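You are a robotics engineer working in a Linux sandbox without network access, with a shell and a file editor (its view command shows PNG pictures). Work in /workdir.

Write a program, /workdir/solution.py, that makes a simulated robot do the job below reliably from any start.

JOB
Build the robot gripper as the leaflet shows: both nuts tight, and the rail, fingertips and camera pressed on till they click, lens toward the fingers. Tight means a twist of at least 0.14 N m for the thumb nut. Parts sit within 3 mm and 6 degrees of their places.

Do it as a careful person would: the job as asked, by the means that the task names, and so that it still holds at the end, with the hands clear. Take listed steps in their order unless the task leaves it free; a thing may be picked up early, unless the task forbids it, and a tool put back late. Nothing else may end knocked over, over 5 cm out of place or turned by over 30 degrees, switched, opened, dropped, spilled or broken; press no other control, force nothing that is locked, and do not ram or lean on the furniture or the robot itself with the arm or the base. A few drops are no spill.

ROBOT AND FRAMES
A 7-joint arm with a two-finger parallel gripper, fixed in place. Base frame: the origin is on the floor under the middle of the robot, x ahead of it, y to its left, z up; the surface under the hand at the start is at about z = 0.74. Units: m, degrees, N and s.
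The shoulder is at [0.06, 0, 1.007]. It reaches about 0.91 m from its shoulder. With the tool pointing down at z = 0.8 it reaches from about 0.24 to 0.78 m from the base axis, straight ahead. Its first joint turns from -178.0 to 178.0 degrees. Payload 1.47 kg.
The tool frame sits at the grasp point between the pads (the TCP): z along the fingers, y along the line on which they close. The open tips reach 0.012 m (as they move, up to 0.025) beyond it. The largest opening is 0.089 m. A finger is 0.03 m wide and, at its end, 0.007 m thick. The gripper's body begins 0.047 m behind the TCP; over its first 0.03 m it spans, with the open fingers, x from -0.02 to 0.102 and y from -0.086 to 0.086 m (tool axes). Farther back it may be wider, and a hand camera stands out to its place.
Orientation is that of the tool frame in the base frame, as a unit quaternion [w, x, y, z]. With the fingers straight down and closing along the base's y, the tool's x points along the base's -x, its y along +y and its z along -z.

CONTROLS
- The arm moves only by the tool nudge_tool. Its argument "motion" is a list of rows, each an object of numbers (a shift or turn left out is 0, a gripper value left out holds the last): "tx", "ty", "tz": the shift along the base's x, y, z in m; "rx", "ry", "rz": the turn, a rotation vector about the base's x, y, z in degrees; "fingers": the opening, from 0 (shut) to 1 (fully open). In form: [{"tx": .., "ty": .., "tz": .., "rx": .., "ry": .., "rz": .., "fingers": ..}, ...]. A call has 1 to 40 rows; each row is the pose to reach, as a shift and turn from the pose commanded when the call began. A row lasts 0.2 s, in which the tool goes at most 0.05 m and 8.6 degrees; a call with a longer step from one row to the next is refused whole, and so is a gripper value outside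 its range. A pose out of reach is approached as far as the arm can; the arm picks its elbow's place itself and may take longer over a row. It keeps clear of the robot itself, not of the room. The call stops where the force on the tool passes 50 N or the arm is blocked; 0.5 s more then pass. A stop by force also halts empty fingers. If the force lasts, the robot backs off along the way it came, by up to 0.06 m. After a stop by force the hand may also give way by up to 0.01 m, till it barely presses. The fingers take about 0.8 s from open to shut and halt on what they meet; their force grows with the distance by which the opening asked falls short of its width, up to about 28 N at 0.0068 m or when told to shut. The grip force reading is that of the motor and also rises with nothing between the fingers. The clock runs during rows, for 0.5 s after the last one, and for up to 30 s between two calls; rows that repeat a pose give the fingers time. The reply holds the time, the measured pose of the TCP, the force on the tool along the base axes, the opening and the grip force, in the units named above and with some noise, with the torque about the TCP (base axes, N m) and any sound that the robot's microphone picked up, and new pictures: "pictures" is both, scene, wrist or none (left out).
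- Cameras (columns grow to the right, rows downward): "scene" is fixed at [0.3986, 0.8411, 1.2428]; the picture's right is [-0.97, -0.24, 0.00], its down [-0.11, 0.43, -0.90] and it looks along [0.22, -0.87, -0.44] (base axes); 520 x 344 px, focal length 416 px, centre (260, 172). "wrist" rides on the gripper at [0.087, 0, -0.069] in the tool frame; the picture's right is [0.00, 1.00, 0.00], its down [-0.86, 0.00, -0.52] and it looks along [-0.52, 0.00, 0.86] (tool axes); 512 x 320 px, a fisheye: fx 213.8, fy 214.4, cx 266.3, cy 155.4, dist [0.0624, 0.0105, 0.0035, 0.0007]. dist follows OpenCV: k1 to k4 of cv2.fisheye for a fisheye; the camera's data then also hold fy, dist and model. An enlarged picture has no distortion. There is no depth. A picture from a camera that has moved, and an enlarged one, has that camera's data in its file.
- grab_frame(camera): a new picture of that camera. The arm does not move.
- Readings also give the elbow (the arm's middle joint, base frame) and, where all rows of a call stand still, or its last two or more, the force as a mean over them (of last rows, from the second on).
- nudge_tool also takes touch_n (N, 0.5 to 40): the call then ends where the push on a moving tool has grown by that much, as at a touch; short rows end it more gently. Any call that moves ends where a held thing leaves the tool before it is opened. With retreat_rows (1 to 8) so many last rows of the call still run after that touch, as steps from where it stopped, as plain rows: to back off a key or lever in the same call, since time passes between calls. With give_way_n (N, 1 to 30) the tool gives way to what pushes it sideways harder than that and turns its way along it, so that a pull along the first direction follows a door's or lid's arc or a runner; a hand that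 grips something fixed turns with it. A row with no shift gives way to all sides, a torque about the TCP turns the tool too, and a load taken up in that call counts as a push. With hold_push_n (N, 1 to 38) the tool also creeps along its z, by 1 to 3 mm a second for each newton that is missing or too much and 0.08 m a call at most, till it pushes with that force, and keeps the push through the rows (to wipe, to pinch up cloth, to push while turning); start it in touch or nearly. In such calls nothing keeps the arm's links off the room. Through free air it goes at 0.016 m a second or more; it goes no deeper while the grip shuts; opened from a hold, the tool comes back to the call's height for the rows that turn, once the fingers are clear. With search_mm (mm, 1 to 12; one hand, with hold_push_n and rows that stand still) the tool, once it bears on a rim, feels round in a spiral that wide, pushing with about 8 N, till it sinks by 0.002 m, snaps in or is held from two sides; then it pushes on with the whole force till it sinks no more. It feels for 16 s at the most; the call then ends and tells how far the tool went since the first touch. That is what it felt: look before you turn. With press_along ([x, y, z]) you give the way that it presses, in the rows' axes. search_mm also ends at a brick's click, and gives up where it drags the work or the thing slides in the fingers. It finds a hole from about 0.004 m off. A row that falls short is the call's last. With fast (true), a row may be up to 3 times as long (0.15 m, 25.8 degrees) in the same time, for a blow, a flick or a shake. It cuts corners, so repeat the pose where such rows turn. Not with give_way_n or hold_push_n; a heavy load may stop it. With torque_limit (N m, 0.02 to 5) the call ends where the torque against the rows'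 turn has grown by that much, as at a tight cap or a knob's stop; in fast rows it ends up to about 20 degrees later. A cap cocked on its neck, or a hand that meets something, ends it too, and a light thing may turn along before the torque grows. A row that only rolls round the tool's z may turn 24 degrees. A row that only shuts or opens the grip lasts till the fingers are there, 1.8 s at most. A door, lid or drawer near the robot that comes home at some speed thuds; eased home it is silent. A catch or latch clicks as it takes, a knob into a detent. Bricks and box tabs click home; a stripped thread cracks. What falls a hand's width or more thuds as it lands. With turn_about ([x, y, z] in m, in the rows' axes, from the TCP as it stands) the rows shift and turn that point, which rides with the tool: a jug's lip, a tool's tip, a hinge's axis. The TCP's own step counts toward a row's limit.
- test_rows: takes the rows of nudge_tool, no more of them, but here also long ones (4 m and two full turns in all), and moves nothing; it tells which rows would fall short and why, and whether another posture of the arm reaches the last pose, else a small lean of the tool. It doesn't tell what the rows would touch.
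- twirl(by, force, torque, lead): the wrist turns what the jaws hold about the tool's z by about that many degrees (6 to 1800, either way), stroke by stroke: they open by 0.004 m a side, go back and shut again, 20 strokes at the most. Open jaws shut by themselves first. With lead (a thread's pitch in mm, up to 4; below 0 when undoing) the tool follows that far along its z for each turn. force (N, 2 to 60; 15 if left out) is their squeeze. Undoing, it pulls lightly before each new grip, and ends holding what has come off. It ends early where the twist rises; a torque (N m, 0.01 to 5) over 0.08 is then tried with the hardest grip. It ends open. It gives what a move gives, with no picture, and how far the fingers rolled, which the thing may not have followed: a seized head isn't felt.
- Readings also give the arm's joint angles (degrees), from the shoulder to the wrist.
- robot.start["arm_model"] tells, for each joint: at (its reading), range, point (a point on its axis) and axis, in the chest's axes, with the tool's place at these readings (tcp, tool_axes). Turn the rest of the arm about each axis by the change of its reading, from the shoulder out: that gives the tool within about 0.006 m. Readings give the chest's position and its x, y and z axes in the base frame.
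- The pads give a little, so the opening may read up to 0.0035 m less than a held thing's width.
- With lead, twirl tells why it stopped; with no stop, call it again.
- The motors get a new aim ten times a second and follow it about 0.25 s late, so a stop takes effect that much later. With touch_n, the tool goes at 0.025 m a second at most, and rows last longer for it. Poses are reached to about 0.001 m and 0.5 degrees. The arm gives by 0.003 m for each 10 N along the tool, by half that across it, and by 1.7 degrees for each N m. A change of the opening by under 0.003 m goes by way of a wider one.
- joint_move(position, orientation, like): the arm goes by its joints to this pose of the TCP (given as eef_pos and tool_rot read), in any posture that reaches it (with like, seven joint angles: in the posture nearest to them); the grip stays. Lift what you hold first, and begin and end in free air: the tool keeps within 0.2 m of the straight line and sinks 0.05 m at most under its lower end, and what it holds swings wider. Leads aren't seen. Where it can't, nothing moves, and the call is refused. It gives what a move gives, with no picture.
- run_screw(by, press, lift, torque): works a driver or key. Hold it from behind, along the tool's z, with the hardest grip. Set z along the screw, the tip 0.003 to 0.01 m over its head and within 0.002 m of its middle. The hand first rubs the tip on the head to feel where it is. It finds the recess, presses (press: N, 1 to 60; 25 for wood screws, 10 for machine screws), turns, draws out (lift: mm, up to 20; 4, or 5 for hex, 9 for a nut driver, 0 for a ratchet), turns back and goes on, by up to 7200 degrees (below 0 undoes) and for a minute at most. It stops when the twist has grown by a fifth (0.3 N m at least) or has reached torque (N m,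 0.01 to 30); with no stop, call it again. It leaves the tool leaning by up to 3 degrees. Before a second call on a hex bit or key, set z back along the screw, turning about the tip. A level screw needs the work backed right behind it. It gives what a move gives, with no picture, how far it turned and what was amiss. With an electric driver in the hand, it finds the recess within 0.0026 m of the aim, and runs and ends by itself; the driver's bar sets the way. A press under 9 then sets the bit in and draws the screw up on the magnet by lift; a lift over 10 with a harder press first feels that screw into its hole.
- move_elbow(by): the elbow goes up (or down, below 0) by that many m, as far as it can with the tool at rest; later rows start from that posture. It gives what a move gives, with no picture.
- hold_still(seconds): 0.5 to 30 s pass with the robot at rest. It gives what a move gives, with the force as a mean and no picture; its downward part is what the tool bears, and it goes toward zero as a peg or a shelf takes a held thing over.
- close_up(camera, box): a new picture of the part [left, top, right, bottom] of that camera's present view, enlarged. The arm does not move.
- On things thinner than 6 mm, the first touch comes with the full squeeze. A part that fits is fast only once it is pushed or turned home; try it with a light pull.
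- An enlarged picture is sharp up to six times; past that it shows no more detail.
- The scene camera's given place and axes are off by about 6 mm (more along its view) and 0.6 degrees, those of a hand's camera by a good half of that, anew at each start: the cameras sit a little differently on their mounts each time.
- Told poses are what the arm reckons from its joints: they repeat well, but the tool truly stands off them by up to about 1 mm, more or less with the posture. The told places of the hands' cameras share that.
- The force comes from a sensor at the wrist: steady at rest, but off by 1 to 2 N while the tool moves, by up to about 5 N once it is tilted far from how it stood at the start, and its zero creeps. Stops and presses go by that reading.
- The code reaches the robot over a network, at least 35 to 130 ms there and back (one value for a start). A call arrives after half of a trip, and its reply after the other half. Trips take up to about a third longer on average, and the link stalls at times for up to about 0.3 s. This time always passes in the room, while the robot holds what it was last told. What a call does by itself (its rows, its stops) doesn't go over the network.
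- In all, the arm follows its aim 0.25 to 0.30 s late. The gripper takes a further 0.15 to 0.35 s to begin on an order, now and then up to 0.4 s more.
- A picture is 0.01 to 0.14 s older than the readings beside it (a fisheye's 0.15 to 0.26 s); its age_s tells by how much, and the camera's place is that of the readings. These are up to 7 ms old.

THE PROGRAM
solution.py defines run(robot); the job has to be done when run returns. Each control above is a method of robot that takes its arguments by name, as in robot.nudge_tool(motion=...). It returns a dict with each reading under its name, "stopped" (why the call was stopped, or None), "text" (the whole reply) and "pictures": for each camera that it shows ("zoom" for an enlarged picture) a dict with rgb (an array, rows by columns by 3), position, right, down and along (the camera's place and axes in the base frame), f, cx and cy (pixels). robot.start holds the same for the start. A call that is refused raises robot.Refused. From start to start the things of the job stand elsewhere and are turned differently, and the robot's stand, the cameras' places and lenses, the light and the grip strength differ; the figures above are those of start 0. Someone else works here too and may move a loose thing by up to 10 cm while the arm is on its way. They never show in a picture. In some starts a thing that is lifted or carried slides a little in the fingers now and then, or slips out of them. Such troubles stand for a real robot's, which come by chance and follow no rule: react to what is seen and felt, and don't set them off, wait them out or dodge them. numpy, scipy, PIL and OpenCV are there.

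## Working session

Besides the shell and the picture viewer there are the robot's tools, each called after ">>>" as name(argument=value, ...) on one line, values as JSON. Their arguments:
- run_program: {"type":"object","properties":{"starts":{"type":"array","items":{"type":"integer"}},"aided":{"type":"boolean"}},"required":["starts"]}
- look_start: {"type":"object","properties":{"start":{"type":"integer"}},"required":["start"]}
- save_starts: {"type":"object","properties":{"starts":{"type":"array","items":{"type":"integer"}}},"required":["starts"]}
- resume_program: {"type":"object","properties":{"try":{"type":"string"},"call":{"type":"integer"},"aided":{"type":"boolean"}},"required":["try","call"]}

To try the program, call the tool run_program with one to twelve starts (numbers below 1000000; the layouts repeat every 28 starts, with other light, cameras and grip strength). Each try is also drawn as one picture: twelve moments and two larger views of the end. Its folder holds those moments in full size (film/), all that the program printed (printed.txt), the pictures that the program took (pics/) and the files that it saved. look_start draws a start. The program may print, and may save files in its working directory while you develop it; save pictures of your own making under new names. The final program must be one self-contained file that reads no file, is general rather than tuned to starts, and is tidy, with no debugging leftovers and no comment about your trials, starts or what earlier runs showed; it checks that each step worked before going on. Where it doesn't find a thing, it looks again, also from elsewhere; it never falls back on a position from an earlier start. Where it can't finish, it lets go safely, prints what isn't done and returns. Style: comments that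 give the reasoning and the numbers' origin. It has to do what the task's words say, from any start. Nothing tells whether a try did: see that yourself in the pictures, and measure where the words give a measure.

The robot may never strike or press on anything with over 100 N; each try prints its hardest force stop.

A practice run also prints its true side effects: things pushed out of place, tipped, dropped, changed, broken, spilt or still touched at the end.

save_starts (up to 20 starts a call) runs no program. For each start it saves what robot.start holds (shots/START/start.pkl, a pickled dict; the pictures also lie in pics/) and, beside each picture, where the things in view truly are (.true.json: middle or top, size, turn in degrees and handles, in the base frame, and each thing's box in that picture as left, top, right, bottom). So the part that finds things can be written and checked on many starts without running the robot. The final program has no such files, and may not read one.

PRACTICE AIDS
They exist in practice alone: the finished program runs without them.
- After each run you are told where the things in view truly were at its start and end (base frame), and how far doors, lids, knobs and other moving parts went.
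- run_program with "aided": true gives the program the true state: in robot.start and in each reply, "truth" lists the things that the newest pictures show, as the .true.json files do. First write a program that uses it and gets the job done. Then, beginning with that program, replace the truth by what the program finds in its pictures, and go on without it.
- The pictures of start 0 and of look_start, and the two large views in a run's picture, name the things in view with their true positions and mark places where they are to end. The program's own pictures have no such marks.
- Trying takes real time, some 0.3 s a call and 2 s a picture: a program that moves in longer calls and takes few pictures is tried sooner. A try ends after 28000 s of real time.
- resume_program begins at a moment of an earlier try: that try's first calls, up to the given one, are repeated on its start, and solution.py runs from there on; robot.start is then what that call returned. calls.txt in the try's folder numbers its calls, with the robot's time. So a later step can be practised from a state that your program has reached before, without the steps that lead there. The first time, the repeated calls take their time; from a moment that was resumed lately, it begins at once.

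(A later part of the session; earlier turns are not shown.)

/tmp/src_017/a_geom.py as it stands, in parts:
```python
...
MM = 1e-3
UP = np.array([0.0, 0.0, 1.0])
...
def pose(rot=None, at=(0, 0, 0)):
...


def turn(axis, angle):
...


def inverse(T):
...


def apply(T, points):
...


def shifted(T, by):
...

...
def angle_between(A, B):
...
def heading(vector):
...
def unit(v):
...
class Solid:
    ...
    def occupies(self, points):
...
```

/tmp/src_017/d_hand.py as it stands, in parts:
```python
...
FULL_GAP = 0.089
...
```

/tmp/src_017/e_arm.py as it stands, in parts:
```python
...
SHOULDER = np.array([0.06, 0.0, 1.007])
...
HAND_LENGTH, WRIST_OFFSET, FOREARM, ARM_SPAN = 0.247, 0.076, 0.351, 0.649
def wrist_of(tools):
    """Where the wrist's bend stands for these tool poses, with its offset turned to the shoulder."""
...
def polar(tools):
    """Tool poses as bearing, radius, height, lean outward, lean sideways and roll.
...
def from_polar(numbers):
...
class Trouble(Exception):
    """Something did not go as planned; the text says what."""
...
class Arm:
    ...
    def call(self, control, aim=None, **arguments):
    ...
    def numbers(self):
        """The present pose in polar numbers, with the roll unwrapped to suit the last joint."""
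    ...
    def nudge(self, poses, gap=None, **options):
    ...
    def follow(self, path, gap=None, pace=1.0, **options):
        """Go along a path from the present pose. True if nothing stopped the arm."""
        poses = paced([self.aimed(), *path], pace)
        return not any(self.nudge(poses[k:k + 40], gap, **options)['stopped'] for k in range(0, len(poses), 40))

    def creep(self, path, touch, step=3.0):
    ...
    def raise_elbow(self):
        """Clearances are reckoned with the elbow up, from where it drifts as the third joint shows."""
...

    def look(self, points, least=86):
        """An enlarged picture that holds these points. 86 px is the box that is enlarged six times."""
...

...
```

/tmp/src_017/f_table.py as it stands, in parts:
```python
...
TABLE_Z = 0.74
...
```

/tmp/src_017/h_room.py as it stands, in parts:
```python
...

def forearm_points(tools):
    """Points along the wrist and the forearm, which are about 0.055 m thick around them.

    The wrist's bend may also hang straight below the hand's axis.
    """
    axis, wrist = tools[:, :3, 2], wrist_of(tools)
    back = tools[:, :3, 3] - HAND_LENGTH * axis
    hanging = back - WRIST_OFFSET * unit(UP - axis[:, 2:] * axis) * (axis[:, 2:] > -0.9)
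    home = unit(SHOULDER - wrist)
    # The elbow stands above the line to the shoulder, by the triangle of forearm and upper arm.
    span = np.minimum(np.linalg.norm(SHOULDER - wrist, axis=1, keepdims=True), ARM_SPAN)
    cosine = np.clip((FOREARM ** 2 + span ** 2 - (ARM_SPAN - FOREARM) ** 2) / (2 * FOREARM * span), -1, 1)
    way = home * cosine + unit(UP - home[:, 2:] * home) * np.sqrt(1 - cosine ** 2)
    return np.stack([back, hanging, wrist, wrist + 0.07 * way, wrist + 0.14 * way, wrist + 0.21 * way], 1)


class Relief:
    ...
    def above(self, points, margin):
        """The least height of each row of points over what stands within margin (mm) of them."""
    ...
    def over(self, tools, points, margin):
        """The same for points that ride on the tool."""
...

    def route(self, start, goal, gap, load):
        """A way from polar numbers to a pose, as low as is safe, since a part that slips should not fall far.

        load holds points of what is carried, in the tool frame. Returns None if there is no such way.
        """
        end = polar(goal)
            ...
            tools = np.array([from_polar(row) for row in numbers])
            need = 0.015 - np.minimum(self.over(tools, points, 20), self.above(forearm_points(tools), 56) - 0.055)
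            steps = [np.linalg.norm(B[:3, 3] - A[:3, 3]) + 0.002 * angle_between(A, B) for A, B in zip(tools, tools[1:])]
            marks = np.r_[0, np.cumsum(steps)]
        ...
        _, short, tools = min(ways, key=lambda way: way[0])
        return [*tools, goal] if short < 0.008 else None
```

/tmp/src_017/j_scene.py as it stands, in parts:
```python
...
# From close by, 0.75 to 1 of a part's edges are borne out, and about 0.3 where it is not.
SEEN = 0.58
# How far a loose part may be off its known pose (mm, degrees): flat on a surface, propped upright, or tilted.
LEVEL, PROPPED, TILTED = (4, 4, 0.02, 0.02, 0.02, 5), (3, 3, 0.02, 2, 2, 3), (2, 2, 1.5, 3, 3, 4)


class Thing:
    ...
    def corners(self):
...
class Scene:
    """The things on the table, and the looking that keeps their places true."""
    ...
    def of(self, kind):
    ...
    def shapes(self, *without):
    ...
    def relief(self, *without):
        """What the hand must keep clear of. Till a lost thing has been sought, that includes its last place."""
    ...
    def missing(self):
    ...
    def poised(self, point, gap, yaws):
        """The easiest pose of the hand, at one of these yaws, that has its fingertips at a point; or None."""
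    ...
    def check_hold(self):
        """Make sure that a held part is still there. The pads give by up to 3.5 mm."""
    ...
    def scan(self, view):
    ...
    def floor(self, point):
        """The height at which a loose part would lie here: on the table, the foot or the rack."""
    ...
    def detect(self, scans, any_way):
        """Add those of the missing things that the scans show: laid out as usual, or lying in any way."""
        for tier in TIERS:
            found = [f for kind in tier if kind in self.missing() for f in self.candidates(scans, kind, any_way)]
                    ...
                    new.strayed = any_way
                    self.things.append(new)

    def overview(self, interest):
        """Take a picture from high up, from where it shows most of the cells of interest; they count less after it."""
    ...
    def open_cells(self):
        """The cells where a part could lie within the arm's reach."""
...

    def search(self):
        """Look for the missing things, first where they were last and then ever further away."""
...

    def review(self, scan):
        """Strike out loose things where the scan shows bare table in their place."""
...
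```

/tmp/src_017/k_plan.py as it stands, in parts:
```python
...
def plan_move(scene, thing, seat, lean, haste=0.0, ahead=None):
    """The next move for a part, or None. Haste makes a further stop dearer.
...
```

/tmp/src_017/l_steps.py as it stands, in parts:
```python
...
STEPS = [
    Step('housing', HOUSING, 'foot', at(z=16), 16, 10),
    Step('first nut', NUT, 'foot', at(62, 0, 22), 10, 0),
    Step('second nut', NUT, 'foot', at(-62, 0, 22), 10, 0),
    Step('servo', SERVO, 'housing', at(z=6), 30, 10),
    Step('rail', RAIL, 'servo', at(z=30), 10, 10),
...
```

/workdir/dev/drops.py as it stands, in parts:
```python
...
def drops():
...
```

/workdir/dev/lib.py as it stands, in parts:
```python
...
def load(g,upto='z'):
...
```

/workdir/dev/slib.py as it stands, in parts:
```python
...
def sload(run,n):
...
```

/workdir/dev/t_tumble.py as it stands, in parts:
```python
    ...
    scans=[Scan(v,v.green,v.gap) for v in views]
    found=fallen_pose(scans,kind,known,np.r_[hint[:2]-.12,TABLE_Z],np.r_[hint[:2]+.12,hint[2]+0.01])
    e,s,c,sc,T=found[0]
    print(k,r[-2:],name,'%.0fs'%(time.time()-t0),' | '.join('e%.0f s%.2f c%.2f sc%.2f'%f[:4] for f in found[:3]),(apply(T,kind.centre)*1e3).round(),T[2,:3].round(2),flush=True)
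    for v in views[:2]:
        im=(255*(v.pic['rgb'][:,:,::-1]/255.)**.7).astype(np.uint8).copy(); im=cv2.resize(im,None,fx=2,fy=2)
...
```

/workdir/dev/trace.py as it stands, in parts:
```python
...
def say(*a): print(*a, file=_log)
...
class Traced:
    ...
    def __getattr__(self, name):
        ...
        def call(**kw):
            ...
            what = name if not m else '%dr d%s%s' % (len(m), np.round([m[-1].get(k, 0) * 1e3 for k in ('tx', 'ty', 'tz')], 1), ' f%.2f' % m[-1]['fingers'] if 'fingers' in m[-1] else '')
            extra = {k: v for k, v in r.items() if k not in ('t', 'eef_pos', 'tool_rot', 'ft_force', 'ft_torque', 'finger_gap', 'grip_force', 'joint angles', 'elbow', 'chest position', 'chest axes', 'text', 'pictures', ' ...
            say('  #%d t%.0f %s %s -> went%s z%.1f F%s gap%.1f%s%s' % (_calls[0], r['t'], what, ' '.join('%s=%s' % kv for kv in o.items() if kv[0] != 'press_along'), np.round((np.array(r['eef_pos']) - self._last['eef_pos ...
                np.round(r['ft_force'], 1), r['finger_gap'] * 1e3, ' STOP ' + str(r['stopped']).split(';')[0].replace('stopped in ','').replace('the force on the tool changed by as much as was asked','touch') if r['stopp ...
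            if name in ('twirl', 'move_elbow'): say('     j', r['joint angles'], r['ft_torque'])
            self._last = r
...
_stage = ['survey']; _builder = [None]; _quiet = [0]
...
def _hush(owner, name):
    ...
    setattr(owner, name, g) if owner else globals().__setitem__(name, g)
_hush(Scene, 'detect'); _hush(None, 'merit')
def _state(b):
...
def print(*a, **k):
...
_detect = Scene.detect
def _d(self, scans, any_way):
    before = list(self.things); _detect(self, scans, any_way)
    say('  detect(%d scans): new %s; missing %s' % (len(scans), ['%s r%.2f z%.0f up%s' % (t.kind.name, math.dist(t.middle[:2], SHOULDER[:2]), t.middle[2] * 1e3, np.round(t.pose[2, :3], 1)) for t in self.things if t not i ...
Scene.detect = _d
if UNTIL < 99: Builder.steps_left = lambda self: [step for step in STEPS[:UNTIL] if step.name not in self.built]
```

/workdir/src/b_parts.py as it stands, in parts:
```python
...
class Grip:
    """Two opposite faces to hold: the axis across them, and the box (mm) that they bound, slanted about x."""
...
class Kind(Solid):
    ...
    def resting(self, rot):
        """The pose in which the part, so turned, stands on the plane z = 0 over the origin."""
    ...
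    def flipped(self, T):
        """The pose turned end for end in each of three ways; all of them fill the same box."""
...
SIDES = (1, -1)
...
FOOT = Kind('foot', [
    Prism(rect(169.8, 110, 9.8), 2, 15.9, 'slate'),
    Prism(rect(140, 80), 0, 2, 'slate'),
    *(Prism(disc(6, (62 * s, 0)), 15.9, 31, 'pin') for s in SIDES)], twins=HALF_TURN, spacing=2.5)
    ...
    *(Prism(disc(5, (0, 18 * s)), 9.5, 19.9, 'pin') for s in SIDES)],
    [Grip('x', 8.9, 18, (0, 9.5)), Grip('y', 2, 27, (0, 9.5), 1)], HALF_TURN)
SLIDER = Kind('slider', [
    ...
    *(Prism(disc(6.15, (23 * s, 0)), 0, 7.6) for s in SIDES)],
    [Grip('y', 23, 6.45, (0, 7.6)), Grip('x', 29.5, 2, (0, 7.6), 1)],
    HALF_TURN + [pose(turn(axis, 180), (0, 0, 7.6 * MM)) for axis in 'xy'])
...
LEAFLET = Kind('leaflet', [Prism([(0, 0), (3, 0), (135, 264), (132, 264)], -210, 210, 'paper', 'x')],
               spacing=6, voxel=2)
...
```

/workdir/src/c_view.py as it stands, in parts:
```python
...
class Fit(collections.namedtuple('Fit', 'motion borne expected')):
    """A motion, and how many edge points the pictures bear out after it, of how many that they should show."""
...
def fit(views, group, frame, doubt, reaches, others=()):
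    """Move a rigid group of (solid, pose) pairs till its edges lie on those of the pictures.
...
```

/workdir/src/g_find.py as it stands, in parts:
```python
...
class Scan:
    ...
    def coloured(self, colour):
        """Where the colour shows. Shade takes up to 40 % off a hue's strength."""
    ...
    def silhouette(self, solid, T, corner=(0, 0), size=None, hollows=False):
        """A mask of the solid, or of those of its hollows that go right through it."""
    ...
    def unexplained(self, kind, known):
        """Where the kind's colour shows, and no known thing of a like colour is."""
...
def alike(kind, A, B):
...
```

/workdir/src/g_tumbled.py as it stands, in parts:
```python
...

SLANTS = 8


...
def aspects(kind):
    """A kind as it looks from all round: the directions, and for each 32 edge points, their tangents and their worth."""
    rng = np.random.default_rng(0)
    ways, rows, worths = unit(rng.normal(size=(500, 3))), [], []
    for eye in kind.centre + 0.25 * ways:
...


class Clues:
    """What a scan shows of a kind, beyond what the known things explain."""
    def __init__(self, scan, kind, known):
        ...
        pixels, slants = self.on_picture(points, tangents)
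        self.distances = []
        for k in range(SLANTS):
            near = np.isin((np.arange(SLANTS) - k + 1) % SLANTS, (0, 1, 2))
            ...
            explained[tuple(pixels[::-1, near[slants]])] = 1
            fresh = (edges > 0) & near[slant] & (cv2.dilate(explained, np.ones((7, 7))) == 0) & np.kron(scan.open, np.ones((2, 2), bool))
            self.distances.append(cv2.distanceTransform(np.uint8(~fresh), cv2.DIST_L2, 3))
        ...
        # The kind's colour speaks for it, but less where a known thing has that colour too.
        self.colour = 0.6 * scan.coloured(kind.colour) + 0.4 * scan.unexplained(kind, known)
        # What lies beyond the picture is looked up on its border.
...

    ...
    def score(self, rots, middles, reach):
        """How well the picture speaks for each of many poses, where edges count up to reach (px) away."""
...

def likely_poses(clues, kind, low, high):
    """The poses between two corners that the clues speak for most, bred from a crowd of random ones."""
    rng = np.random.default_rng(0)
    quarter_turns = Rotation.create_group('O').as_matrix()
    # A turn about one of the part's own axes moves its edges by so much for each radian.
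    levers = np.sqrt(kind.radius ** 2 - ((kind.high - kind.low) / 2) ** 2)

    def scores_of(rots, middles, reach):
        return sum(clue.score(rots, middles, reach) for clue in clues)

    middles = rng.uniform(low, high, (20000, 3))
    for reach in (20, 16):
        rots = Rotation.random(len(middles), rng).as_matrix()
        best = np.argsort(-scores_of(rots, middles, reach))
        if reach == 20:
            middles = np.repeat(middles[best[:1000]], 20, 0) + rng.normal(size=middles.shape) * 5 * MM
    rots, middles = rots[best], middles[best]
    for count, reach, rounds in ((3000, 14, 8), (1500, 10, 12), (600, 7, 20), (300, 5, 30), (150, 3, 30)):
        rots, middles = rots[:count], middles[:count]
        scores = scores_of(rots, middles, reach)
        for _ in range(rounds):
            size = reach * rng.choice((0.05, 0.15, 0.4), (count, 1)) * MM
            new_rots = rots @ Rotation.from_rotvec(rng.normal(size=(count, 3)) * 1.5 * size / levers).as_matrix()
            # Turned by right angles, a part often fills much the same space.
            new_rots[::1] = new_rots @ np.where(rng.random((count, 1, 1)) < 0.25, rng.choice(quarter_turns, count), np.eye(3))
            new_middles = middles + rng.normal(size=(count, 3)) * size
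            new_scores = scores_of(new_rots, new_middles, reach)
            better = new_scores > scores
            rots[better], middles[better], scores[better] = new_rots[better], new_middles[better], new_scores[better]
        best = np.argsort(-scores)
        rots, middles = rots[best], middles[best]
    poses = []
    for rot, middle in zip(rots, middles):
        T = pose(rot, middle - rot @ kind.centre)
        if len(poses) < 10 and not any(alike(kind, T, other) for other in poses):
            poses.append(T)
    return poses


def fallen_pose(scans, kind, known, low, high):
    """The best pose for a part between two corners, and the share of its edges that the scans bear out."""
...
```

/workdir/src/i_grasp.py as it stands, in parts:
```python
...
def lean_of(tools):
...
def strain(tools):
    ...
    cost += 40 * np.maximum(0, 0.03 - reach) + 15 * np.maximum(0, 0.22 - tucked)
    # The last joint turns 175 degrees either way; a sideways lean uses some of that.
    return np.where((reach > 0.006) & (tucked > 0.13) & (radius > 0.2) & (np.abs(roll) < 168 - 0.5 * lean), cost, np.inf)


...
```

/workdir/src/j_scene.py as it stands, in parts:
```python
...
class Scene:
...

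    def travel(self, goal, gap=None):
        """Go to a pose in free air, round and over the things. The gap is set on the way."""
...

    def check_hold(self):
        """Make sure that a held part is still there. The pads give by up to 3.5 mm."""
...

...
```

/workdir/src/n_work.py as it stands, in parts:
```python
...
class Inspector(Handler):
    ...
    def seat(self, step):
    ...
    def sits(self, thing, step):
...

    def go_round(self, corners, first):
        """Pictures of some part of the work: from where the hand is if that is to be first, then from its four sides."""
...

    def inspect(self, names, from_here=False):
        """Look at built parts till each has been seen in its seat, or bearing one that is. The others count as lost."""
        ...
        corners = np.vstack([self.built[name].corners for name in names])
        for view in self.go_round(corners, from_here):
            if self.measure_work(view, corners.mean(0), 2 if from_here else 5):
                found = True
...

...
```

View /tmp/a.png

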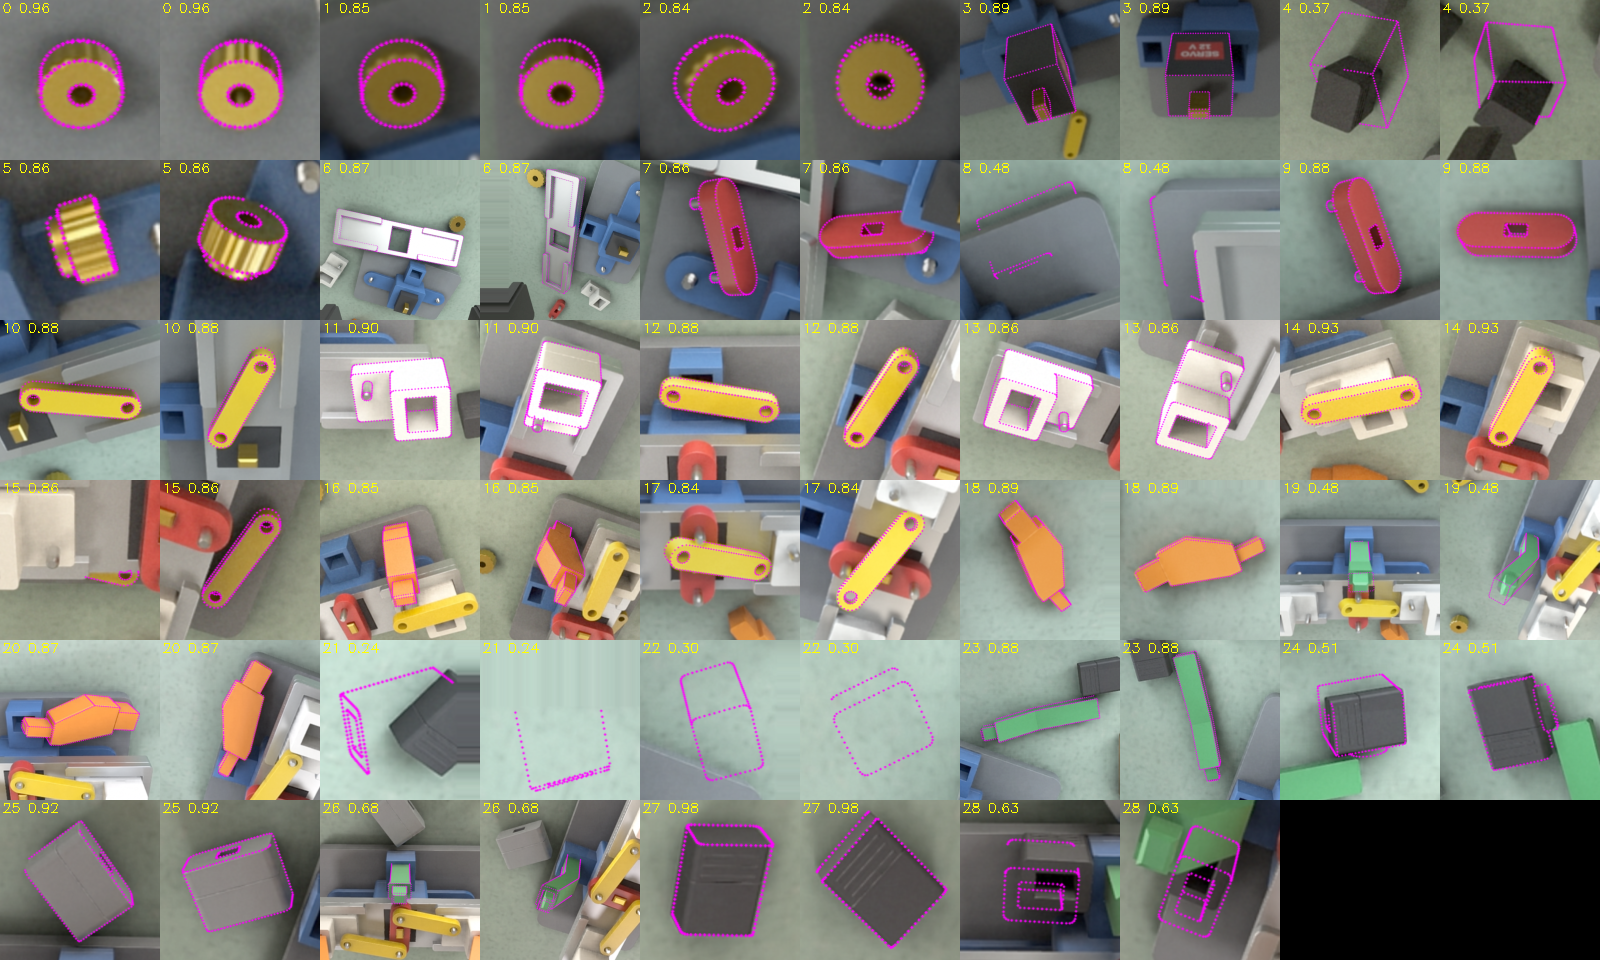

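```bash
cd /workdir && python - <<'EOF'
p='/workdir/src/g_tumbled.py'; s=open(p).read()
s=s[:s.index('def likely_poses')]+'''def likely_poses(clues, kind, low, high):
    """The poses between two corners that the clues speak for most, bred from a crowd of random ones."""
    def scores_of(rots, middles, reach):
        return sum(clue.score(rots, middles, reach) for clue in clues)

    # The first crowd shows where the part may be, and the second gathers there.
    middles = RANDOM.uniform(low, high, (20000, 3))
    best = np.argsort(-scores_of(Rotation.random(len(middles), RANDOM).as_matrix(), middles, 20))
    middles = np.repeat(middles[best[:1000]], 20, 0) + RANDOM.normal(size=middles.shape) * 5 * MM
    rots = Rotation.random(len(middles), RANDOM).as_matrix()
    scores = scores_of(rots, middles, 16)
    # A turn about one of the part's own axes moves its edges by so much for each radian.
    levers = np.sqrt(kind.radius ** 2 - ((kind.high - kind.low) / 2) ** 2)
    for count, reach, rounds in ((3000, 14, 8), (1500, 10, 12), (600, 7, 20), (300, 5, 30), (150, 3, 30)):
        best = np.argsort(-scores)[:count]
        rots, middles = rots[best], middles[best]
        scores = scores_of(rots, middles, reach)
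        for _ in range(rounds):
            size = reach * RANDOM.choice((0.05, 0.15, 0.4), (count, 1)) * MM
            new_rots = rots @ Rotation.from_rotvec(RANDOM.normal(size=(count, 3)) * 1.5 * size / levers).as_matrix()
            # Turned by right angles, a part often fills much the same space.
            new_rots[RANDOM.integers(4)::4] @= RANDOM.choice(RIGHT_TURNS, 1)
            new_middles = middles + RANDOM.normal(size=(count, 3)) * size
            new_scores = scores_of(new_rots, new_middles, reach)
            better = new_scores > scores
            rots[better], middles[better], scores[better] = new_rots[better], new_middles[better], new_scores[better]
    poses = []
    for k in np.argsort(-scores):
        T = pose(rots[k], middles[k] - rots[k] @ kind.centre)
        if len(poses) < 10 and not any(alike(kind, T, other) for other in poses):
            poses.append(T)
    return poses


def fallen_pose(scans, kind, known, guesses, low, high):
    """The best pose for a part between two corners, as a fit whose motion is that pose."""
    views, clues = [scan.view for scan in scans], [Clues(scan, kind, known) for scan in scans]

    def refined(T, method, *reaches):
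        T = method(views, [(kind, T)], T @ pose(at=kind.centre), (4, 4, 4, 9, 9, 9), *reaches, known).motion @ T
        # The pictures disagree by a millimetre, so each is judged after a small fit of its own.
        fits = [fit([scan.view], [(kind, T)], T, (1, 1, 1, 0.1, 0.1, 0.1), (2, 1.2, 1), [scan.hand, *known]) for scan in scans]
        clash = np.mean([other.occupies(apply(inverse(U) @ T, kind.inner + kind.centre)) for other, U in known], 1).sum()
        return Fit(T, sum(result.borne for result in fits) * (1 - clash), sum(result.expected for result in fits))

    found = []
    for _ in range(3):
        found += [refined(T, fit, (3, 3, 2, 2, 1.2, 1)) for T in guesses + likely_poses(clues, kind, low, high)]
        found += [refined(result.motion, wide_fit) for result in sorted(found, key=lambda f: -f.evidence)[:2]]
        best = max(found, key=lambda result: result.evidence)
        if best.share > 0.82:
            break
        # A poor fit is mostly on the right spot, but the wrong way round.
        guesses, (low, high) = kind.flipped(best.motion), apply(best.motion, kind.centre) + [[-0.02], [0.02]]
    return best
'''
s=s.replace("new_rots[RANDOM.integers(4)::4] @= RANDOM.choice(RIGHT_TURNS, 1)","new_rots = new_rots @ np.where(RANDOM.random((count, 1, 1)) < 0.25, RANDOM.choice(RIGHT_TURNS, count), np.eye(3))")
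s=s.replace('''SLANTS = 8
''','''RANDOM = np.random.default_rng(0)
RIGHT_TURNS = Rotation.create_group('O').as_matrix()
# Edges are sorted by their direction in the picture into so many classes.
SLANTS = 8
''').replace('''    rng = np.random.default_rng(0)
    ways, rows, worths = unit(rng.normal''','''    ways, rows, worths = unit(RANDOM.normal''')
open(p,'w').write(s)
p='/workdir/dev/t_tumble.py'; s=open(p).read()
s=s[:s.index('    found=fallen_pose')]+'''    f=fallen_pose(scans,kind,known,[],np.r_[hint[:2]-.12,TABLE_Z],np.r_[hint[:2]+.12,hint[2]+0.01]); T=f.motion; s=f.share
    pickle.dump((T,s),open(f'/tmp/tumpose{k}.pkl','wb'))
    print(k,r[-2:],name,'%.0fs e%.0f s%.2f'%(time.time()-t0,f.evidence,s),(apply(T,kind.centre)*1e3).round(),flush=True)
'''+s[s.index('    for v in views[:2]'):]
open(p,'w').write(s)
EOF
cd dev; (python t_tumble.py $(seq 0 2 28) > /tmp/o1 2>&1 & python t_tumble.py $(seq 1 2 28) > /tmp/o2 2>&1; wait); sort -n /tmp/o1 /tmp/o2 | awk '{printf "%s %s %s %s %s; ", $1,$3,$4,$5,$6}'; echo
cat > t_fallplan.py <<'EOF'
from drops import *
from slib import *
D=drops()
def setup(k):
    r,name,vs=D[k]; T,s=pickle.load(open(f'/tmp/tumpose{k}.pkl','rb'))
    if s<.75: return None
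    st=pickle.load(open(f'/workdir/runs/{r}/v{vs[0]:03d}.pkl','rb'))['state']; st['lens']=None; st['lost']=[]
    pickle.dump(st,open(f'/workdir/runs/{r}/state9{k:03d}.pkl','wb')); b=sload(r,'9%03d'%k)
    th=Thing(KINDS[name],T,TILTED); b.scene.things.append(th)
    return b,th,next(x for x in STEPS if x.kind is th.kind and x.name not in b.built)
if __name__=='__main__':
  for k in [int(a) for a in sys.argv[1:]] or range(len(D)):
    x=setup(k)
    if not x: continue
    b,th,step=x; t0=time.time(); m=plan_move(b.scene,th,b.seat(step),step.lean)
    print(k,th.kind.name,'%.0fs'%(time.time()-t0),'sits' if b.sits(th,step) else '', m and 'cost%.1f lean%.0f w%.0f open%.0f %s'%(m.cost,lean_of(m.tool),m.width*1e3,m.opening*1e3,'stop' if m.stop is not None else 'seat'),flush=True)
EOF
(python t_fallplan.py $(seq 0 2 28) > /tmp/o1 2>&1 & python t_fallplan.py $(seq 1 2 28) > /tmp/o2 2>&1; wait); sort -n /tmp/o1 /tmp/o2
```

```text
0 nut 4s e154 s0.95; 1 nut 5s e115 s0.85; 2 nut 5s e113 s0.84; 3 servo 5s e307 s0.89; 4 servo 12s e-7 s0.49; 5 nut 5s e114 s0.86; 6 rail 8s e629 s0.87; 7 crank 6s e237 s0.89; 8 slider 14s e-4 s0.46; 9 crank 5s e235 s0.89; 10 link 5s e209 s0.88; 11 slider 7s e407 s0.90; 12 link 6s e199 s0.91; 13 slider 6s e372 s0.87; 14 link 6s e237 s0.93; 15 link 6s e158 s0.86; 16 finger 12s e302 s0.88; 17 link 6s e185 s0.85; 18 finger 6s e317 s0.89; 19 post 16s e162 s0.76; 20 finger 6s e263 s0.87; 21 fingertip 14s e40 s0.65; 22 fingertip 13s e-59 s0.35; 23 post 6s e290 s0.87; 24 camera 14s e42 s0.58; 25 camera 6s e230 s0.92; 26 post 11s e253 s0.91; 27 fingertip 6s e187 s0.94; 28 fingertip 14s e47 s0.63; 
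0 nut 2s  cost0.1 lean1 w22 open31 seat
1 nut 2s  cost0.5 lean3 w22 open31 seat
2 nut 2s  cost0.6 lean4 w22 open31 seat
3 servo 2s  cost0.3 lean0 w34 open43 seat
5 nut 5s  cost18.1 lean16 w22 open31 stop
6 rail 1s  cost19.8 lean54 w47 open56 stop
7 crank 2s  None
9 crank 1s  None
10 link 1s  cost11.5 lean29 w13 open35 stop
11 slider 1s  cost0.8 lean0 w30 open39 seat
12 link 0s  cost2.0 lean3 w59 open68 seat
13 slider 1s  cost0.7 lean0 w30 open39 seat
14 link 0s  cost1.5 lean1 w13 open22 seat
15 link 1s  None
16 finger 1s  cost0.7 lean3 w20 open29 seat
17 link 1s  cost3.8 lean13 w13 open22 seat
18 finger 1s  cost15.2 lean55 w8 open17 stop
19 post 2s sits cost0.3 lean0 w16 open25 seat
20 finger 2s  cost15.8 lean21 w8 open55 stop
23 post 1s  cost16.0 lean0 w16 open25 stop
25 camera 2s  cost12.3 lean1 w30 open39 stop
26 post 2s  cost0.3 lean0 w16 open25 seat
27 fingertip 1s  cost14.8 lean53 w24 open33 stop
```

```bash
cd /workdir && python - <<'EOF'
def sub(p,a,b,n=1):
    p='/workdir/src/'+p; s=open(p).read(); assert s.count(a)>=1,(p,a); open(p,'w').write(s.replace(a,b) if n==0 else s.replace(a,b,n))
sub('e_arm.py','''        return not any(self.nudge(poses[k:k + 40], gap, **options)['stopped'] for k in range(0, len(poses), 40))
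''','''        for k in range(0, len(poses), 40):
            if self.nudge(poses[k:k + 40], gap, **options)['stopped'] or any('out of reach' in key for key in self.reply):
                break
        return not self.reply['stopped']
''')
sub('e_arm.py','''    def look(self, points, least=86):''','''    def wound(self):
        """Whether the wrist has turned over, as it may when the hand passes through line with the forearm."""
        return abs(self.reply['joint angles'][4]) > 100

    def swing_to(self, bearing):
        """Go by the joints to an upright pose high over the table, with the wrist and the elbow as usual."""
        tool = from_polar((bearing, 0.4, 1.06, 0, 0, 0))
        x, y, z, w = Rotation.from_matrix(tool[:3, :3]).as_quat().tolist()
        self.call('joint_move', position=tool[:3, 3].tolist(), orientation=[w, x, y, z],
                  like=[float(bearing), -15, 0, 115, 0, 80, 0])

    def look(self, points, least=86):''')
sub('h_room.py','''def forearm_points(tools):
    """Points along the wrist and the forearm, which are about 0.055 m thick around them.

    The wrist's bend may also hang straight below the hand's axis.
    """
    axis, wrist = tools[:, :3, 2], wrist_of(tools)
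    back = tools[:, :3, 3] - HAND_LENGTH * axis
    hanging = back - WRIST_OFFSET * unit(UP - axis[:, 2:] * axis) * (axis[:, 2:] > -0.9)
    home = unit(SHOULDER - wrist)
    # The elbow stands above the line to the shoulder, by the triangle of forearm and upper arm.
    span = np.minimum(np.linalg.norm(SHOULDER - wrist, axis=1, keepdims=True), ARM_SPAN)
    cosine = np.clip((FOREARM ** 2 + span ** 2 - (ARM_SPAN - FOREARM) ** 2) / (2 * FOREARM * span), -1, 1)
    way = home * cosine + unit(UP - home[:, 2:] * home) * np.sqrt(1 - cosine ** 2)
    return np.stack(''','''def toward_elbow(wrist):
    """The forearm's direction. The elbow stands above the line to the shoulder, by the triangle of the two links."""
    home = unit(SHOULDER - wrist)
    span = np.minimum(np.linalg.norm(SHOULDER - wrist, axis=1, keepdims=True), ARM_SPAN)
    cosine = np.clip((FOREARM ** 2 + span ** 2 - (ARM_SPAN - FOREARM) ** 2) / (2 * FOREARM * span), -1, 1)
    return home * cosine + unit(UP - home[:, 2:] * home) * np.sqrt(1 - cosine ** 2)


def forearm_points(tools):
    """Points along the wrist and the forearm, which are about 0.055 m thick around them.

    The wrist's bend may also hang straight below the hand's axis.
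    """
    axis, wrist = tools[:, :3, 2], wrist_of(tools)
    back, way = tools[:, :3, 3] - HAND_LENGTH * axis, toward_elbow(wrist)
    hanging = back - WRIST_OFFSET * unit(UP - axis[:, 2:] * axis) * (axis[:, 2:] > -0.9)
    return np.stack(''')
sub('h_room.py','''    def route(self, start, goal, gap, load):
        """A way from polar numbers to a pose, as low as is safe, since a part that slips should not fall far.

        load holds points of what is carried, in the tool frame. Returns None if there is no such way.
        """''','''    def route(self, start, goal, gap, load, margin=20):
        """A way from polar numbers to a pose, as low as is safe, since a part that slips should not fall far.

        load holds points of what is carried, in the tool frame. Where the arm can't keep the margin (mm) round
        things, it keeps a smaller one.
        """''')
sub('h_room.py','''            need = 0.015 - np.minimum(self.over(tools, points, 20), self.above(forearm_points(tools), 56) - 0.055)
''','''            room = np.minimum(self.over(tools, points, margin), self.above(forearm_points(tools), 56) - 0.055)
            need = 0.75 * margin * MM - room
''')
sub('h_room.py','''        return [*tools, goal] if short < 0.008 else None''','''        if short < 0.008:
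            return [*tools, goal]
        if margin > 8:
            return self.route(start, goal, gap, load, 8)
        raise Trouble('there is no free way for the hand')''')
sub('i_grasp.py','''    # The last joint turns''','''    # In line with the forearm or bent up from it, the hand could turn the wrist over.
    way = toward_elbow(wrist_of(tools))
    under = unit(way[..., 2:] * way - UP)
    bend = np.hypot(np.maximum(0, (tools[:, :3, 2] * under).sum(1)), (tools[:, :3, 2] * np.cross(way, under)).sum(1))
    cost += 10 * np.maximum(0, 0.4 - bend)
    # The last joint turns''')
s=open('/workdir/src/j_scene.py').read()
a,b=s.index('    def travel('),s.index('    def check_hold(')
s=s[:a]+'''    def go(self, start, goal, gap):
        """Follow a route from these polar numbers. True if the hand got there."""
        arm, held = self.arm, self.held
        load = apply(held.hold, held.kind.points[::4]) if held else np.zeros((0, 3))
        free = arm.follow(self.relief().route(start, goal, max(arm.gap, gap or 0), load), gap, 0.8 if held else 1.0)
        self.check_hold()
        if not free:
            raise Trouble(f'the arm was {arm.reply["stopped"]}')
        return math.dist(arm.tool[:3, 3], goal[:3, 3]) < 0.004 and angle_between(arm.tool, goal) < 2

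    def travel(self, goal, gap=None):
        """Go to a pose in free air, round and over the things. The gap is set on the way."""
        arm = self.arm
        for attempt in range(3):
            if attempt + arm.wound() > 1:
                self.unwind()
            arm.raise_elbow()
            if self.go(arm.numbers(), goal, gap) and (attempt or not arm.wound()):
                return
        raise Trouble('the arm fell short of its goal')

    def unwind(self):
        """Give the arm its usual posture. On the way up the hand leans outward, which eases the sixth joint."""
        start = polar(self.arm.tool)
        self.go(start, from_polar((start[0], min(start[1], 0.45), 1.06, 30, 0, start[5])), None)
        # A move by the joints may sink by 50 mm, and the work stands 170 mm high.
        if self.arm.tool[2, 3] > TABLE_Z + 0.27:
            self.arm.swing_to(np.clip(start[0], -45, 45))
            self.check_hold()

    def go_round(self, corners, top, aside, heights):
        """Pictures of some points from four sides.

        The fingertips stand at one of the heights (mm) over top, and aside (mm) toward the camera.
        """
        middle = np.r_[(corners.min(0) + corners.max(0))[:2] / 2, top]
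        for yaw in sum(heading(foot.pose[:3, 0]) for foot in self.of(FOOT)) + np.array([90, 0, 180, -90]):
            for height in heights:
                tool = self.poised(middle + turn('z', yaw) @ (aside, 0, height) * MM, FULL_GAP, yaw + np.array([-20, 0, 20]))
                if tool is not None:
                    self.travel(tool, FULL_GAP)
                    yield self.arm.look(corners, 160)
                    break

'''+s[b:]
open('/workdir/src/j_scene.py','w').write(s)
s=open('/workdir/src/n_work.py').read()
a,b=s.index('    def go_round('),s.index('    def inspect(')
s=s[:a]+s[b:]
s=s.replace('''        for view in self.go_round(corners, from_here):
''','''        here = [self.arm.look(corners, 160)] if from_here else []
        # The camera stands out along the tool's x, so the fingers keep 30 mm to the other side.
        for view in itertools.chain(here, self.scene.go_round(corners, corners[:, 2].max(), -30, (60, 100, 140))):
''')
open('/workdir/src/n_work.py','w').write(s)
sub('b_parts.py',"Grip('y', 2, 27, (0, 9.5), 1)]","Grip('y', 2, 27, (0, 9.5), 1), Grip('z', 8, 14, (0, 9.5), 1)]")
sub('b_parts.py',"Grip('x', 29.5, 2, (0, 7.6), 1)]","Grip('x', 29.5, 2, (0, 7.6), 1), Grip('z', 23, 6.45, (0, 7.6), 1)]")
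EOF
./mk.sh runs/018_start18/state67.pkl 5 && ls runs/018_start18/state67.pkl runs/018_start23/state168.pkl; grep -n "j \[" -r runs/017_start29/trace.txt | head -3
```

```text
runs/018_start18/state67.pkl
runs/018_start23/state168.pkl
12:     j [3.6, 27.0, -26.9, 88.8, 16.5, 47.6, -10.0] [0.0, 0.04, 0.0]
16:     j [-14.2, -23.8, -20.6, 142.9, -13.1, 42.0, 10.1] [0.05, 0.1, 0.0]
67:     j [67.1, 27.6, -39.3, 119.1, 26.7, 42.0, 175.1] [0.03, 0.06, 0.01]
```

```bash
cd /workdir && python - <<'EOF'
def sub(p,a,b,n=1):
    p='/workdir/src/'+p; s=open(p).read(); assert s.count(a)>=1,(p,a); open(p,'w').write(s.replace(a,b) if n==0 else s.replace(a,b,n))
sub('g_tumbled.py','''def likely_poses(clues, kind, low, high):
    """The poses between two corners that the clues speak for most, bred from a crowd of random ones."""''','''def likely_poses(clues, kind, spots, spread):
    """The poses within spread of the spots that the clues speak for most, bred from a crowd of random ones."""''')
sub('g_tumbled.py','''    middles = RANDOM.uniform(low, high, (20000, 3))
''','''    middles = RANDOM.choice(spots, 20000) + RANDOM.uniform(-1, 1, (20000, 3)) * spread
''')
sub('g_tumbled.py','''def fallen_pose(scans, kind, known, guesses, low, high):
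    """The best pose for a part between two corners, as a fit whose motion is that pose."""''','''def fallen_pose(scans, kind, known, guesses, spot, spread):
    """The best pose for a part within spread of a spot, as a fit whose motion is that pose."""''')
sub('g_tumbled.py','likely_poses(clues, kind, low, high)]','likely_poses(clues, kind, [spot], spread)]')
sub('g_tumbled.py','''        guesses, (low, high) = kind.flipped(best.motion), apply(best.motion, kind.centre) + [[-0.02], [0.02]]
''','''        guesses, spot, spread = kind.flipped(best.motion), apply(best.motion, kind.centre), 0.02
''')
s=open('/workdir/src/j_scene.py').read()
a,b=s.index('    def search(self):'),s.index('    def review(self')
s=s[:a]+'''    def examine(self, thing, reach):
        """Seek a part from four sides, in any pose and within reach (m) of where it should be.

        Returns the share of its edges that the pictures bear out, or None if the hand can't get round it.
        """
        kind, middle = thing.kind, thing.middle
        top = max(other.corners[:, 2].max() for other in [thing, *self.things]
                  if math.dist(other.middle[:2], middle[:2]) < 0.15 and other.kind is not LEAFLET)
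        spot, spread = np.r_[middle[:2], (TABLE_Z + top) / 2], np.array([reach, reach, (top - TABLE_Z) / 2 + 0.01])
        corners = spot + np.array(list(itertools.product(SIDES, SIDES, SIDES))) * spread * (0.75, 0.75, 0.5)
        scans = [self.scan(view) for view in self.go_round(np.vstack([corners, thing.corners]), top, 35, (75, 120))]
        if len(scans) < 2:
            return None
        result = fallen_pose(scans, kind, self.shapes(thing), [thing.pose], spot, spread)
        if result.share > FALLEN:
            thing.pose, thing.doubt, thing.strayed, thing.staged = result.motion, TILTED, False, False
            self.lay_flat(thing)
        return result.share

    def lay_flat(self, thing):
        """A part that is all but in one of its rests is truly so."""
        kind, level = thing.kind, self.floor(thing.middle) or TABLE_Z
        up = max(((rest @ twin)[2, :3] for rest in kind.rests for twin in kind.twins), key=lambda v: v @ thing.pose[2, :3])
        rot = Rotation.align_vectors([UP], [thing.pose[:3, :3] @ up])[0].as_matrix() @ thing.pose[:3, :3]
        flat = shifted(kind.resting(rot), np.r_[thing.middle[:2], level])
        if np.abs(apply(flat, kind.corners) - thing.corners).max() < 0.004:
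            thing.pose, thing.doubt = flat, LEVEL

    def search(self):
        """Look for the missing things, first where they were last and then ever further away."""
        hints = np.array([thing.middle for thing in self.lost] or [self.arm.tool[:3, 3]])
        distance = np.linalg.norm(self.cells[:, None, :2] - hints[:, :2], axis=2).min(1)
        interest = self.open_cells() * (np.exp(-(distance / 0.09) ** 2) + 0.03 / (1 + (distance / 0.2) ** 2))
        scans = []
        while self.missing() and len(scans) < 12:
            scans.append(self.scan(self.overview(interest)))
            self.review(scans[-1])
            for thing in self.detect(scans[-3:], any_way=True):
                # From above, a part that leans on another can pass for one that lies flat.
                if thing.kind.grips and not self.held and (self.examine(thing, 0.04) or 1) < SEEN:
                    self.things.remove(thing)
            if len(scans) in (2, 6, 12) and not self.held:
                self.seek_fallen(scans[-6:], self.open_cells() & (distance < 0.05 * len(scans)))
        self.lost = [thing for thing in self.lost if thing.kind in self.missing()]

    def seek_fallen(self, scans, near):
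        """Seek the parts that don't lie flat: first under where they were lost, later where the scans hint at them."""
        for kind, T in [(thing.kind, thing.pose) for thing in self.lost if thing.kind.grips]:
            if kind in self.missing():
                if len(scans) > 2:
                    clues = [Clues(scan, kind, self.shapes()) for scan in scans]
                    T = likely_poses(clues, kind, self.cells[near] + 0.02 * UP, 0.015)[0]
                thing = Thing(kind, T)
                if (self.examine(thing, 0.11) or 0) > FALLEN:
                    self.things.append(thing)

'''+s[b:]
s=s.replace('''        """Add those of the missing things that the scans show: laid out as usual, or lying in any way."""
''','''        """Add and return those of the missing things that the scans show: laid out as usual, or lying in any way."""
        known = len(self.things)
''').replace('''                    self.things.append(new)
''','''                    self.things.append(new)
        return self.things[known:]
''').replace('''SEEN = 0.58
''','''SEEN = 0.58
# When all poses are tried, a wrong one may reach 0.65.
FALLEN = 0.72
''')
open('/workdir/src/j_scene.py','w').write(s)
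sub('g_tumbled.py','''        self.distances = []
''','''        self.distances, clear = [], scan.open.copy()
        for other, T in known:
            if other is LEAFLET:
                clear &= scan.silhouette(other, T) == 0
''')
sub('g_tumbled.py','np.kron(scan.open, np.ones((2, 2), bool))','np.kron(clear, np.ones((2, 2), bool))')
sub('g_tumbled.py','self.colour = 0.6 * scan.coloured(kind.colour) + 0.4 * scan.unexplained(kind, known)','self.colour = clear * (0.6 * scan.coloured(kind.colour) + 0.4 * scan.unexplained(kind, known))')
p='/workdir/dev/trace.py'; s=open(p).read()
s=s.replace("before = list(self.things); _detect(self, scans, any_way)","before = list(self.things); r = _detect(self, scans, any_way)").replace("[k.name for k in self.missing()]))\n","[k.name for k in self.missing()]))\n    return r\n")
s=s.replace("_hush(Scene, 'detect');","_hush(Scene, 'detect'); _hush(None, 'fallen_pose');")
s=s.replace("if UNTIL < 99","""_examine = Scene.examine
def _e(self, thing, reach):
    _stage[0] = 'examine ' + thing.kind.name; first = _pics[0] + 1; r = _examine(self, thing, reach)
    say('  examine %s reach %.2f v%d-%d: share %s at %s up %s %s' % (thing.kind.name, reach, first, _pics[0], r and round(r, 2), thing.middle * 1e3, thing.pose[2, :3], 'flat' if thing.doubt is LEVEL else 'tilted'))
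    return r
Scene.examine = _e
if UNTIL < 99""")
s=s.replace("if name in ('twirl', 'move_elbow'): say","if name in ('twirl', 'joint_move') or abs(r['joint angles'][4]) > 90 or r['joint angles'][5] < 10: say")
s=s.replace("k.startswith(('joints allow', 'stopped in'))","k.startswith(('joints allow', 'stopped in') + ('out of',) * (name == 'move_elbow'))")
open(p,'w').write(s)
p='/workdir/dev/t_tumble.py'; s=open(p).read()
s=s.replace("np.r_[hint[:2]-.12,TABLE_Z],np.r_[hint[:2]+.12,hint[2]+0.01]","np.r_[hint[:2],(TABLE_Z+hint[2])/2],np.array([.11,.11,(hint[2]-TABLE_Z)/2+.02])")
open(p,'w').write(s)
EOF
./mk.sh runs/018_start18/state67.pkl 5
```

```text
(no output)
```

>>> resume_program(try="018_start18", call=67)

```text
start 18: the program ran to its end; ended at 1269 s after 391 calls; force stops 0; side effects: gr motor on the floor; picture: runs/019_start18/film.png
truly, at the start (base frame, m): mounting foot middle [0.473, -0.09, 0.755], turned 139.0 degrees; palm housing middle [0.535, 0.226, 0.758], turned -129.0 degrees; servo motor middle [0.836, 0.227, 0.767], turned 30.0 degrees; servo crank middle [0.513, 0.397, 0.75], turned -78.0 degrees; finger slider middle [0.421, -0.377, 0.754], turned -135.0 degrees; drive link middle [0.409, -0.291, 0.744], turned 99.0 degrees; gripper finger middle [0.69, -0.287, 0.75], turned 180.0 degrees; finger slider middle [0.623, -0.157, 0.754], turned 170.0 degrees; drive link middle [0.628, -0.425, 0.744], turned -178.0 degrees; gripper finger middle [0.739, -0.407, 0.75], turned -119.0 degrees; camera post middle [0.792, -0.31, 0.791], turned -90.0 degrees; thumb nut middle [0.644, 0.285, 0.747], turned -131.0 degrees; thumb nut middle [0.644, 0.15, 0.747], turned -160.0 degrees; slide rail middle [0.728, 0.071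, 0.748], turned -77.0 degrees; rubber fingertip middle [0.63, -0.243, 0.756], turned -36.0 degrees; rubber fingertip middle [0.632, -0.094, 0.756], turned 84.0 degrees
truly, at the end (base frame, m): mounting foot middle [0.472, -0.09, 0.755], turned 139.0 degrees; palm housing middle [0.483, -0.078, 0.774], turned -41.0 degrees; servo motor middle [-0.276, -0.595, 0.014], turned 170.0 degrees; servo crank middle [0.513, 0.397, 0.75], turned -78.0 degrees; finger slider middle [0.421, -0.377, 0.754], turned -135.0 degrees; drive link middle [0.409, -0.291, 0.744], turned 99.0 degrees; gripper finger middle [0.69, -0.287, 0.75], turned 180.0 degrees; finger slider middle [0.58, 0.12, 0.754], turned -167.0 degrees; drive link middle [0.628, -0.425, 0.744], turned -178.0 degrees; gripper finger middle [0.739, -0.407, 0.75], turned -119.0 degrees; camera post middle [0.792, -0.31, 0.791], turned -90.0 degrees; thumb nut middle [0.519, -0.131, 0.769], turned 144.0 degrees; thumb nut middle [0.426, -0.049, 0.769], turned 7.0 degrees; slide rail middle [0.728, 0.071, 0.748], turned -77.0 degrees; rubber fingertip middle [0.63, -0.243, 0.756], turned -36.0 degrees; rubber fingertip middle [0.639, -0.06, 0.756], turned 83.0 degrees
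While setting a part down: joint_move was refused (it found no way there; nothing moved).
At the first nut: joint_move was refused (it found no way there; nothing moved).
While setting a part down: joint_move was refused (it found no way there; nothing moved).
At the first nut: joint_move was refused (it found no way there; nothing moved).
While setting a part down: joint_move was refused (it found no way there; nothing moved).
At the first nut: joint_move was refused (it found no way there; nothing moved).
While setting a part down: joint_move was refused (it found no way there; nothing moved).
At the first nut: joint_move was refused (it found no way there; nothing moved).
While setting a part down: joint_move was refused (it found no way there; nothing moved).
At the first nut: joint_move was refused (it found no way there; nothing moved).
While setting a part down: joint_move was refused (it found no way there; nothing moved).
At the first nut: joint_move was refused (it found no way there; nothing moved).
While setting a part down: joint_move was refused (it found no way there; nothing moved).
At the first nut: joint_move was refused (it found no way there; nothing moved).
While setting a part down: joint_move was refused (it found no way there; nothing moved).
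At the first nut: joint_move was refused (it found no way there; nothing moved).
While setting a part down: joint_move was refused (it found no way there; nothing moved).
At the first nut: joint_move was refused (it found no way there; nothing moved).
While setting a part down: the servo left the fingers.
At the servo: the servo met something where it was to be set down.
While setting a part down: the servo met something where it was to be set down.
At the servo: the servo does not go in.
While setting a part down: the servo met something where it was to be set down.
At the servo: the servo does not go in.
While setting a part down: the servo met something where it was to be set down.
At the servo: the servo left the fingers.
Not done: servo, rail, the last look.
```

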